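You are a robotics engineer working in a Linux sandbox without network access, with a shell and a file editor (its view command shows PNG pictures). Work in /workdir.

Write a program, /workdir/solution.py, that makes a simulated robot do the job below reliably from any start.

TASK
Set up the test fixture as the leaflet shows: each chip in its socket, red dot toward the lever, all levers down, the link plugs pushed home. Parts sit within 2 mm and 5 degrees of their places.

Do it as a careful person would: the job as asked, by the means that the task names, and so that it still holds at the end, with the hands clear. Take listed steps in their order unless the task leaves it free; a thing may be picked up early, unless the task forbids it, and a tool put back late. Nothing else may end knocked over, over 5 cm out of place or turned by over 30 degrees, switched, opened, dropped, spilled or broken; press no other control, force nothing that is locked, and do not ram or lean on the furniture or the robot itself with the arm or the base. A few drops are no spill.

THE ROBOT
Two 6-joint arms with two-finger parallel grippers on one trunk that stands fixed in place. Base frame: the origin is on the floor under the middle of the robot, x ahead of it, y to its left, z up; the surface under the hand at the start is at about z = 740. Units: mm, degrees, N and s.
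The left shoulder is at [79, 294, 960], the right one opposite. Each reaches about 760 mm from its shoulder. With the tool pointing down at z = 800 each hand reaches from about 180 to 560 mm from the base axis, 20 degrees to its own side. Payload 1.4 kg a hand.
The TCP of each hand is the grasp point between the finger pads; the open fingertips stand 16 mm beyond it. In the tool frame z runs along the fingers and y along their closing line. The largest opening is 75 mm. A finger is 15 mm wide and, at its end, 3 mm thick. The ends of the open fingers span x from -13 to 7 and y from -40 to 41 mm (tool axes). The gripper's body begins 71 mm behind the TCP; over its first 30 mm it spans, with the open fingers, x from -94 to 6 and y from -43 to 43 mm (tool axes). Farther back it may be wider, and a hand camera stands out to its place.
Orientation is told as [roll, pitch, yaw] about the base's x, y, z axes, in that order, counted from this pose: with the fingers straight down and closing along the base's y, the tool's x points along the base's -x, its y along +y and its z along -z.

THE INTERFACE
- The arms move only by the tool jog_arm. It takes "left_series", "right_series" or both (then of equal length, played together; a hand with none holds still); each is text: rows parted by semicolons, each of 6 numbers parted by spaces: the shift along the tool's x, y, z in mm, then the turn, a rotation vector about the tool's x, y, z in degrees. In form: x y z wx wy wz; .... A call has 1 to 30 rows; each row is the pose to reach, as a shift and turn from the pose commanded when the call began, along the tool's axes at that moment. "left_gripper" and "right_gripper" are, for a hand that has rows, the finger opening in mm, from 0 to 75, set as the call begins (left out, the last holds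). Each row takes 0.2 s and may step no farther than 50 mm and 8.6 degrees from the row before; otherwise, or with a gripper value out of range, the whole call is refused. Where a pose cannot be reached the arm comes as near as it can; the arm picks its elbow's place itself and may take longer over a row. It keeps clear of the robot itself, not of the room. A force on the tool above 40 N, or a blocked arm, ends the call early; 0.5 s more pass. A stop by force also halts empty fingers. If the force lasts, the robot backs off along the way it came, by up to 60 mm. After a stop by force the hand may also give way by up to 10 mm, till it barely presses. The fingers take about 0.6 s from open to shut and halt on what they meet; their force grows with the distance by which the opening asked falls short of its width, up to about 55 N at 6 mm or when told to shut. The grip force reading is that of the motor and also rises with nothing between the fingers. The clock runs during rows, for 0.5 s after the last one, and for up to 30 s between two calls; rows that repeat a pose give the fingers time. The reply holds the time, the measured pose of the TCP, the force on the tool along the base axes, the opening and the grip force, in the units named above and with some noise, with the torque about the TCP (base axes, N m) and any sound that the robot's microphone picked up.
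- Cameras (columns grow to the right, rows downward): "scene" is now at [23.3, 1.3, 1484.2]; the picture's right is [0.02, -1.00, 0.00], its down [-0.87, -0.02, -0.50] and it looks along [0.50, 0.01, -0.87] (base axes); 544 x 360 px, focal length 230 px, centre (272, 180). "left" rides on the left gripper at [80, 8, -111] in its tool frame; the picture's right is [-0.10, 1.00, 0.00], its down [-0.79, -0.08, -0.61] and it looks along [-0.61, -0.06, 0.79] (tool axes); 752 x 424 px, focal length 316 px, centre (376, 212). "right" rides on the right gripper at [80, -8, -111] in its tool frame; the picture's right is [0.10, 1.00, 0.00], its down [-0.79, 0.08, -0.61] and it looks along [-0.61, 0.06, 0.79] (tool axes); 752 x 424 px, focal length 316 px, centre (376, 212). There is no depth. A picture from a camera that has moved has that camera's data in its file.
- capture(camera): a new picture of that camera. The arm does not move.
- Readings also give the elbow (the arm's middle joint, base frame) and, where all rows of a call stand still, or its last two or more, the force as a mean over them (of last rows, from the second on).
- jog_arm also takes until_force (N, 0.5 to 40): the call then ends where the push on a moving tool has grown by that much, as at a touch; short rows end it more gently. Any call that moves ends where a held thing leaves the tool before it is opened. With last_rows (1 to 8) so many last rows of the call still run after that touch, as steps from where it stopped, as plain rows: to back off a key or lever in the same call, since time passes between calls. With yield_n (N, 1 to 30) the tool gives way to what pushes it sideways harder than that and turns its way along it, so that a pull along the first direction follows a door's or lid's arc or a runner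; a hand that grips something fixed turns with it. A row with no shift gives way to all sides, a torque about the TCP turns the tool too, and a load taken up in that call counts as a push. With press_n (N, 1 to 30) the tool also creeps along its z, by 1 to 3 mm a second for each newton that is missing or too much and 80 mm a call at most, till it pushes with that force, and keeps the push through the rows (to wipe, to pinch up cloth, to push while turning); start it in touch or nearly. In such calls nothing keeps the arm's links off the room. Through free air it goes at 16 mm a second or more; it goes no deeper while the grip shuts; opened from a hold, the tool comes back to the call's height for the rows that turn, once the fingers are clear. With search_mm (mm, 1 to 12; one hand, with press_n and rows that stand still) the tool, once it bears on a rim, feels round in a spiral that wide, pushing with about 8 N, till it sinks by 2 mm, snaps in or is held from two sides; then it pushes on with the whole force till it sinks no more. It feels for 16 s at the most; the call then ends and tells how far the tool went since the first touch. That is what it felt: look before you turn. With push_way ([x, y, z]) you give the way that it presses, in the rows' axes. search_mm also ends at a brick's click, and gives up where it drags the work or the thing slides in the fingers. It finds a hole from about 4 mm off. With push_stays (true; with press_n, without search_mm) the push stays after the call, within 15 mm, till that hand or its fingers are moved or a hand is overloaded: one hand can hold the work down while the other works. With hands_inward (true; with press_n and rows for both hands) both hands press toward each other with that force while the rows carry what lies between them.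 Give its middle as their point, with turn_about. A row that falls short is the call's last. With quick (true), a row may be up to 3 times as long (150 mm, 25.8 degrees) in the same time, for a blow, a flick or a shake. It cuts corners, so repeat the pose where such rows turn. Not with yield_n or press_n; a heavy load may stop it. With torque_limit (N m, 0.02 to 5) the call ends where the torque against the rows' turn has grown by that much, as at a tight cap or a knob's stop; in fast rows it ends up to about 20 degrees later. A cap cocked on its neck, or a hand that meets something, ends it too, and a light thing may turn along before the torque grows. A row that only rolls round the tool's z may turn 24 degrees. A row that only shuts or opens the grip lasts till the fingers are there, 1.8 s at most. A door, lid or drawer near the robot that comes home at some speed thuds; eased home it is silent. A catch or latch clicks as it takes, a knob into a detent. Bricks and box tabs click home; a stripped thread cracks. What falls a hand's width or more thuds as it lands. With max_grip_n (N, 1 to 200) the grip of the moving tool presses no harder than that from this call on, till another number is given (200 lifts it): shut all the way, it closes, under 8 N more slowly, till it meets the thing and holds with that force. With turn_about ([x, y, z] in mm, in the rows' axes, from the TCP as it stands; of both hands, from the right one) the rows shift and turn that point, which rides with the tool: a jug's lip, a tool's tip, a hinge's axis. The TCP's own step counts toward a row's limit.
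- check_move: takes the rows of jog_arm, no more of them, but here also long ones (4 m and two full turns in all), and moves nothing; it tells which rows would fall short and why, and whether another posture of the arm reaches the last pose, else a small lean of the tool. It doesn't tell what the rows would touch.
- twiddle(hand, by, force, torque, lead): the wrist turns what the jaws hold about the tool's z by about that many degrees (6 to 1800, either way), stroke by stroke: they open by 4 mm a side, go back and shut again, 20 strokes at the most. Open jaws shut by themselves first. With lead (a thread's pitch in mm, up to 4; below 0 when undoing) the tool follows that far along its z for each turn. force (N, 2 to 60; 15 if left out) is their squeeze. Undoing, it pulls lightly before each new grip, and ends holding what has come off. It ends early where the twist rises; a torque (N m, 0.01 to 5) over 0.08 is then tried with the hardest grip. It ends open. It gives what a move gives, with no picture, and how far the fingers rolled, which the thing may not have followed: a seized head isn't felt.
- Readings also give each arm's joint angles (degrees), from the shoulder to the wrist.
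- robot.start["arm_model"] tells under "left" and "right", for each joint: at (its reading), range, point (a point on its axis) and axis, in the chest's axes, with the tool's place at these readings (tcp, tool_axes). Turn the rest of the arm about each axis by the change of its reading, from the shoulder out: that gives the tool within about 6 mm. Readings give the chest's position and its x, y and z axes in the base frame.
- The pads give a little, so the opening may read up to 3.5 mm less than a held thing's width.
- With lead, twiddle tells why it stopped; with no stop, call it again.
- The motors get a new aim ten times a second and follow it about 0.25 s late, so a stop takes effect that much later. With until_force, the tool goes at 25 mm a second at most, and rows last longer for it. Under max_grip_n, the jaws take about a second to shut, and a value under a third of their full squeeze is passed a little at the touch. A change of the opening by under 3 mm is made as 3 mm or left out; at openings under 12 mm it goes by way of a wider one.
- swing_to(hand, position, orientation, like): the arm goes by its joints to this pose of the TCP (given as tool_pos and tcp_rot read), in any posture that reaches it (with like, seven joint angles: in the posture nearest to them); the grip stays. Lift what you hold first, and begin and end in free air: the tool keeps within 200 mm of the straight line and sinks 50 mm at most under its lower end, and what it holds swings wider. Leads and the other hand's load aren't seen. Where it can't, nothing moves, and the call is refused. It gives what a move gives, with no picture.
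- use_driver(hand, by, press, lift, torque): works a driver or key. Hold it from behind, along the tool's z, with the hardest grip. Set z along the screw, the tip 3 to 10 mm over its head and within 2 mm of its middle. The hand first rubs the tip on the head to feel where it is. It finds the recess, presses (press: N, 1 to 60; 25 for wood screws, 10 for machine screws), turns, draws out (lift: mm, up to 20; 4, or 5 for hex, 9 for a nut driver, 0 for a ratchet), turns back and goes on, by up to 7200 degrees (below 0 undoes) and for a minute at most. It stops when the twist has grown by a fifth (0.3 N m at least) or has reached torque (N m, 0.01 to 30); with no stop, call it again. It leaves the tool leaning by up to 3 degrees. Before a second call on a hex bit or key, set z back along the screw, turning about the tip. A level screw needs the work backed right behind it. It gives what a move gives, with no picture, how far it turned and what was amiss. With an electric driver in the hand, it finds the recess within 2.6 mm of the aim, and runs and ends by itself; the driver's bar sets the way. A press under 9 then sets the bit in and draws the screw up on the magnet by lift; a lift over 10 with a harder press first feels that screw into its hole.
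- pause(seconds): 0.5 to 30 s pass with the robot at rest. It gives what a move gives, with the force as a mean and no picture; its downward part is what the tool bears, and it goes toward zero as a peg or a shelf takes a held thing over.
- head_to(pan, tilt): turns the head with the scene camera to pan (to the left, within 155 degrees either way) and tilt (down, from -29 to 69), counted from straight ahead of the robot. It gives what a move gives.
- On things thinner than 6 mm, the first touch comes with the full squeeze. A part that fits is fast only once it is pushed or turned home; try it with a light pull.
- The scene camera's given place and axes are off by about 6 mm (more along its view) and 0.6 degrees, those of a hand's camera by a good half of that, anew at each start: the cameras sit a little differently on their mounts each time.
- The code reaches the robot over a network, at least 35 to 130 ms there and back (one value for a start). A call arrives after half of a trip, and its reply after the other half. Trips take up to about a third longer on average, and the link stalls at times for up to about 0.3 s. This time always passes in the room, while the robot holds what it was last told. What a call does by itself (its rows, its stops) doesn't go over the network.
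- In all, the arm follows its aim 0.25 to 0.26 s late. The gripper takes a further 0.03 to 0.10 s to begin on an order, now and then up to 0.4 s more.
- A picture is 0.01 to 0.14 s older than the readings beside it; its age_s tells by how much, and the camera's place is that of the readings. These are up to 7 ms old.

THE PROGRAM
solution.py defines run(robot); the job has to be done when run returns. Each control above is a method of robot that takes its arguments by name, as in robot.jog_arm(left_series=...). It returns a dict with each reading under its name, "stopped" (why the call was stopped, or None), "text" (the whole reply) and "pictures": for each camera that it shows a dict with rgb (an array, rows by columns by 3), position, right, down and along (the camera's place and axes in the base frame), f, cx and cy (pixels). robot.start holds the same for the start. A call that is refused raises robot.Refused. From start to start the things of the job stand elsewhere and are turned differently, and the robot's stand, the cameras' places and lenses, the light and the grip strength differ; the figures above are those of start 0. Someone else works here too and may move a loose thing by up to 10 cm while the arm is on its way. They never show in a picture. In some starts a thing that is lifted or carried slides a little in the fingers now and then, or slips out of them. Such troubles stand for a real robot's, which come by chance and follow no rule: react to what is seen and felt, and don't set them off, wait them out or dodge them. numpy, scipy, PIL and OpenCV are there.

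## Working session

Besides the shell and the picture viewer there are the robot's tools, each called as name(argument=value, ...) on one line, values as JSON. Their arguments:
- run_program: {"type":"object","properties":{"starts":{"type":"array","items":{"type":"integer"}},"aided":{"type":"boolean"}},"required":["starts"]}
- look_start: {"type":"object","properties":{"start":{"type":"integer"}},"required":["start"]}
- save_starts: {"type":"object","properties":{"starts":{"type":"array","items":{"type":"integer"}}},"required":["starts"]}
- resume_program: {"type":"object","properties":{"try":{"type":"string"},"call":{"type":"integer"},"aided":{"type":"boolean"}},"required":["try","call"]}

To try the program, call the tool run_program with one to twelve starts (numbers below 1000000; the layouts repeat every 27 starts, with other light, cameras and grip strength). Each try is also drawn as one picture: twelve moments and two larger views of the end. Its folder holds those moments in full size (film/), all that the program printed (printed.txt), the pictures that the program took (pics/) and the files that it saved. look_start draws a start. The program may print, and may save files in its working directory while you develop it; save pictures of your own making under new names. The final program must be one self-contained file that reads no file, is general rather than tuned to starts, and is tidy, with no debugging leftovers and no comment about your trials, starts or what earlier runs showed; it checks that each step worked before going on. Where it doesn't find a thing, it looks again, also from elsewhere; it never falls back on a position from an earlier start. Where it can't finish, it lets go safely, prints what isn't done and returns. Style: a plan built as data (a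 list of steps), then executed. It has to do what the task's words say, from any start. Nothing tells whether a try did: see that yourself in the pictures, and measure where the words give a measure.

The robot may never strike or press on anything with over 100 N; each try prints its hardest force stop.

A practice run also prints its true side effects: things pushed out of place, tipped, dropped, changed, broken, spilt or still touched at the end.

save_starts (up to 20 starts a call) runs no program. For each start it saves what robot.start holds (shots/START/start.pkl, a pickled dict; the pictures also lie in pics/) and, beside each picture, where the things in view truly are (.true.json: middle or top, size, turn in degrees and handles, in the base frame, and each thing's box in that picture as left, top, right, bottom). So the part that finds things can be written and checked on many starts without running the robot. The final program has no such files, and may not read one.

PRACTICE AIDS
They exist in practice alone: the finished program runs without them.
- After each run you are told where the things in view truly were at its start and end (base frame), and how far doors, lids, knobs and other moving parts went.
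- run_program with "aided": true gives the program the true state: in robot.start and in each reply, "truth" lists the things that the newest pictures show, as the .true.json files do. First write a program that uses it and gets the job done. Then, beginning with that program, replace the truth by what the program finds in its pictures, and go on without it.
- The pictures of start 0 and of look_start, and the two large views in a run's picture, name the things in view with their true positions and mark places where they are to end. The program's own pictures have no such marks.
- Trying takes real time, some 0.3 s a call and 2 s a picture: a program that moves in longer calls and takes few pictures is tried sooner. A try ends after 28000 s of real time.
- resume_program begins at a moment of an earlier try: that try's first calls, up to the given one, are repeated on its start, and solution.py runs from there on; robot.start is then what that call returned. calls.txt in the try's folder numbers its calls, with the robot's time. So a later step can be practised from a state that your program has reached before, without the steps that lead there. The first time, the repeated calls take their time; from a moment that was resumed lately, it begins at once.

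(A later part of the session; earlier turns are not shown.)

View /tmp/shut.png

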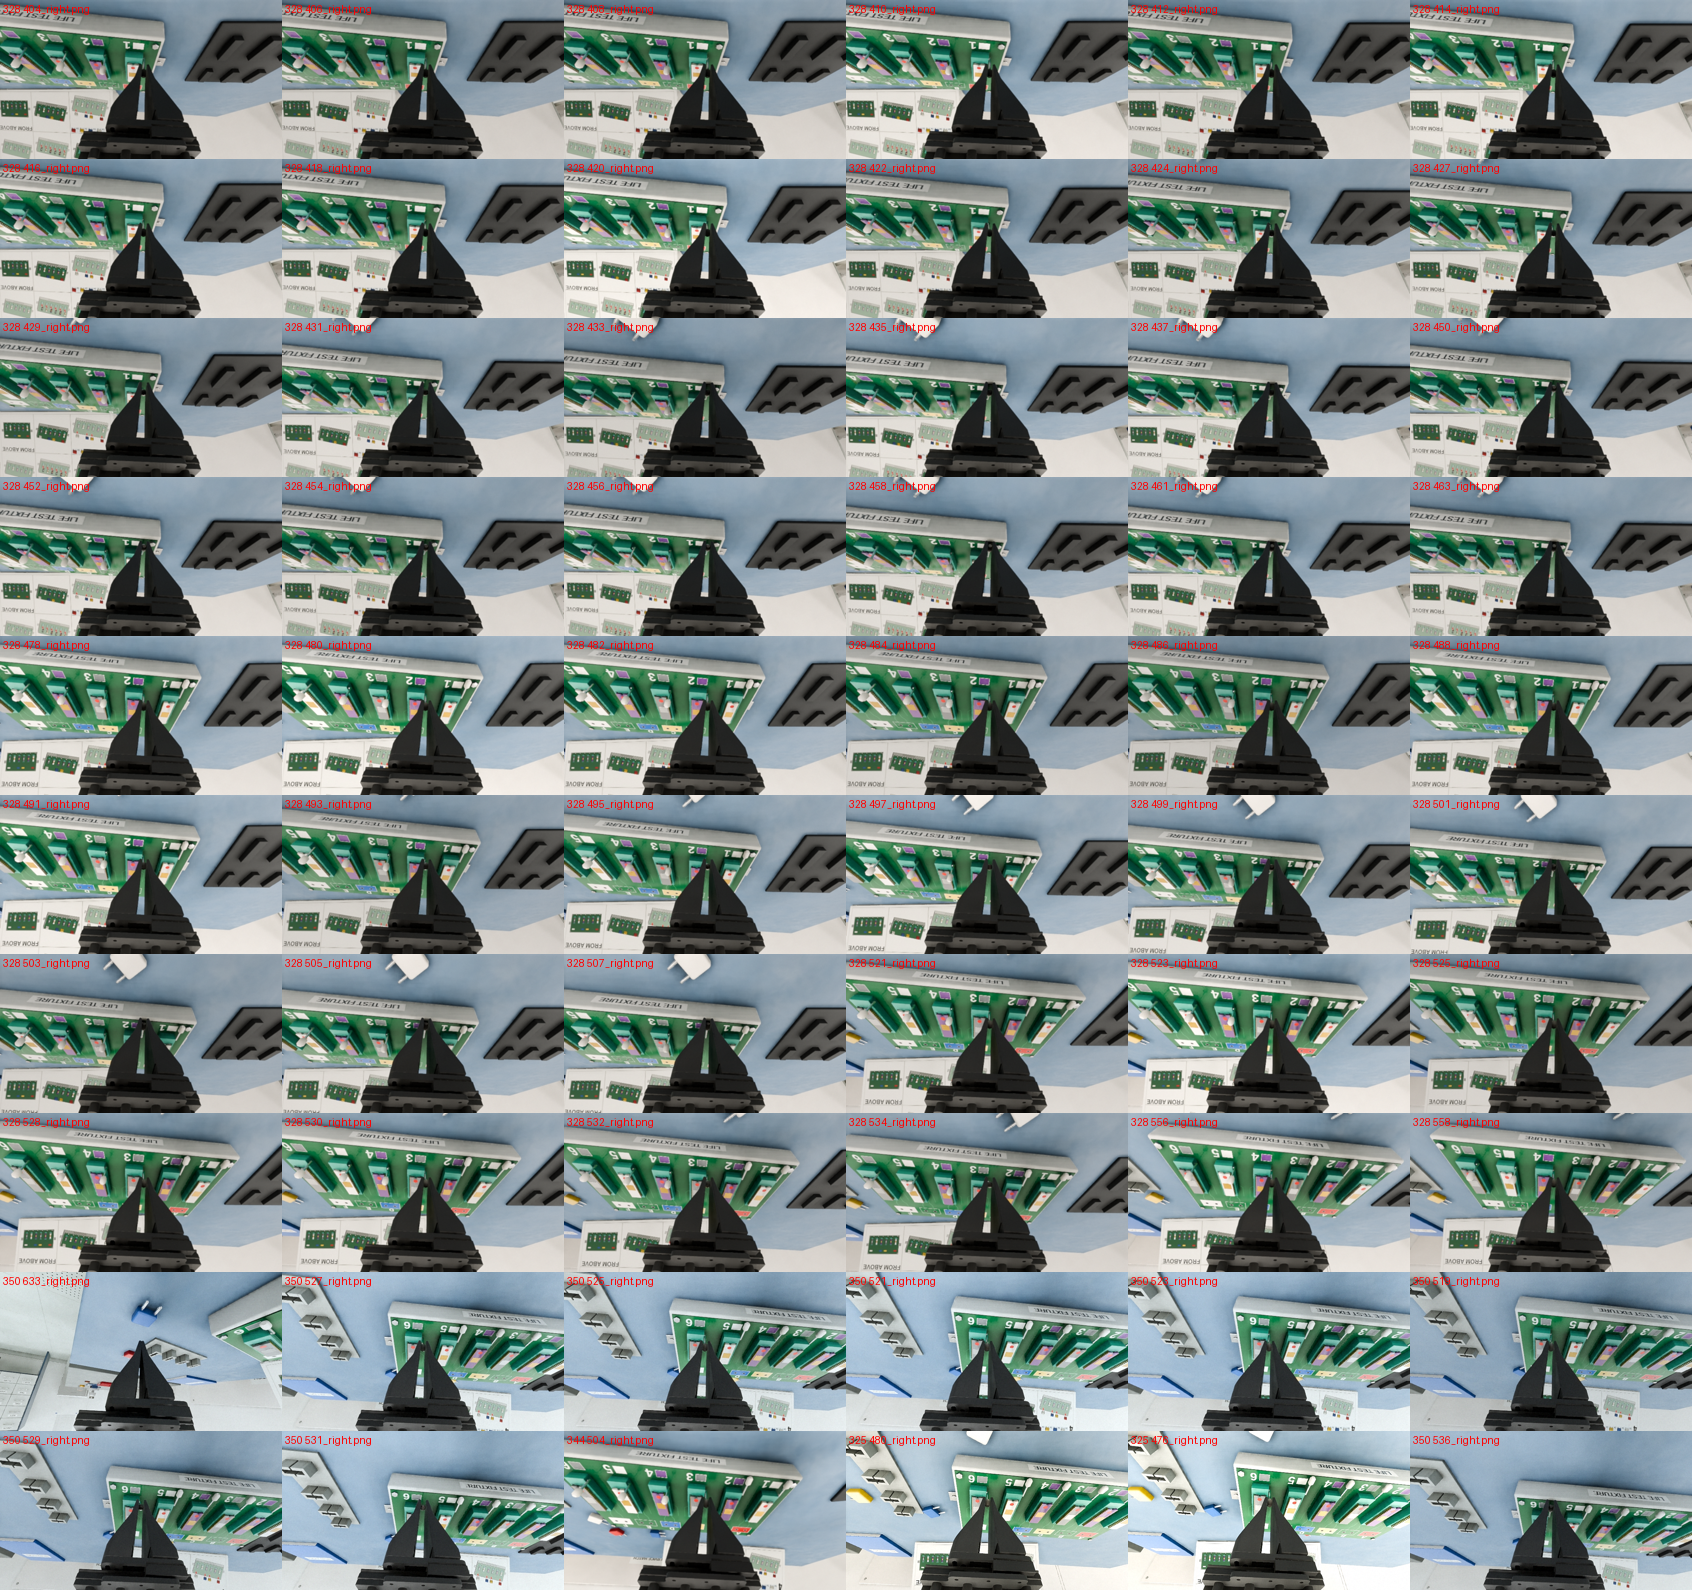

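```bash
cd /workdir && sed -i 's/^fs=\[f for f,_ in hits\]\[:48\].*/fs=[f for f,_ in hits][48:]/; s#/tmp/shut.png#/tmp/shut_rest.png#' /tmp/shut3.py && python3 /tmp/shut3.py && md5sum solution.py && grep -nE "open\(|imwrite|pickle|truth|np\.load|\.save\(" solution.py; grep -n "print(" solution.py
```

```text
78
(1692, 795)
Counter({'040_start328': 65, '040_start349': 12, '040_start350': 1})
43e6c1e032a0f5559f4eda4ff3d957a2  solution.py
1948:        print(f'Nothing is done: {error}')
1956:            print(f'Not done: {name} ({error})')
1963:        print('The fixture is set up.')
```

View /tmp/shut_rest.png

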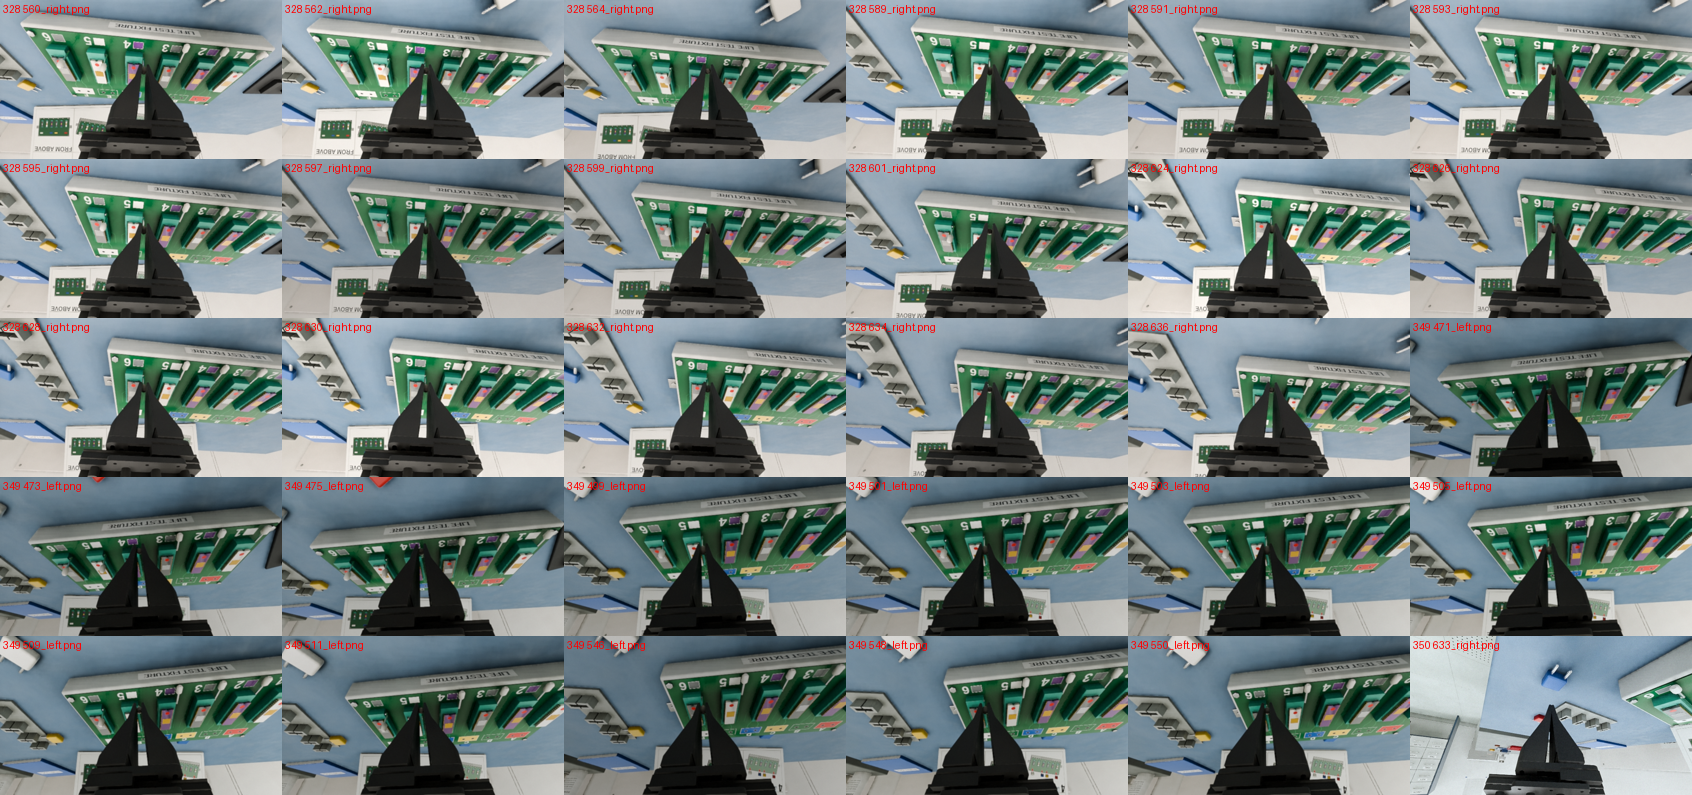

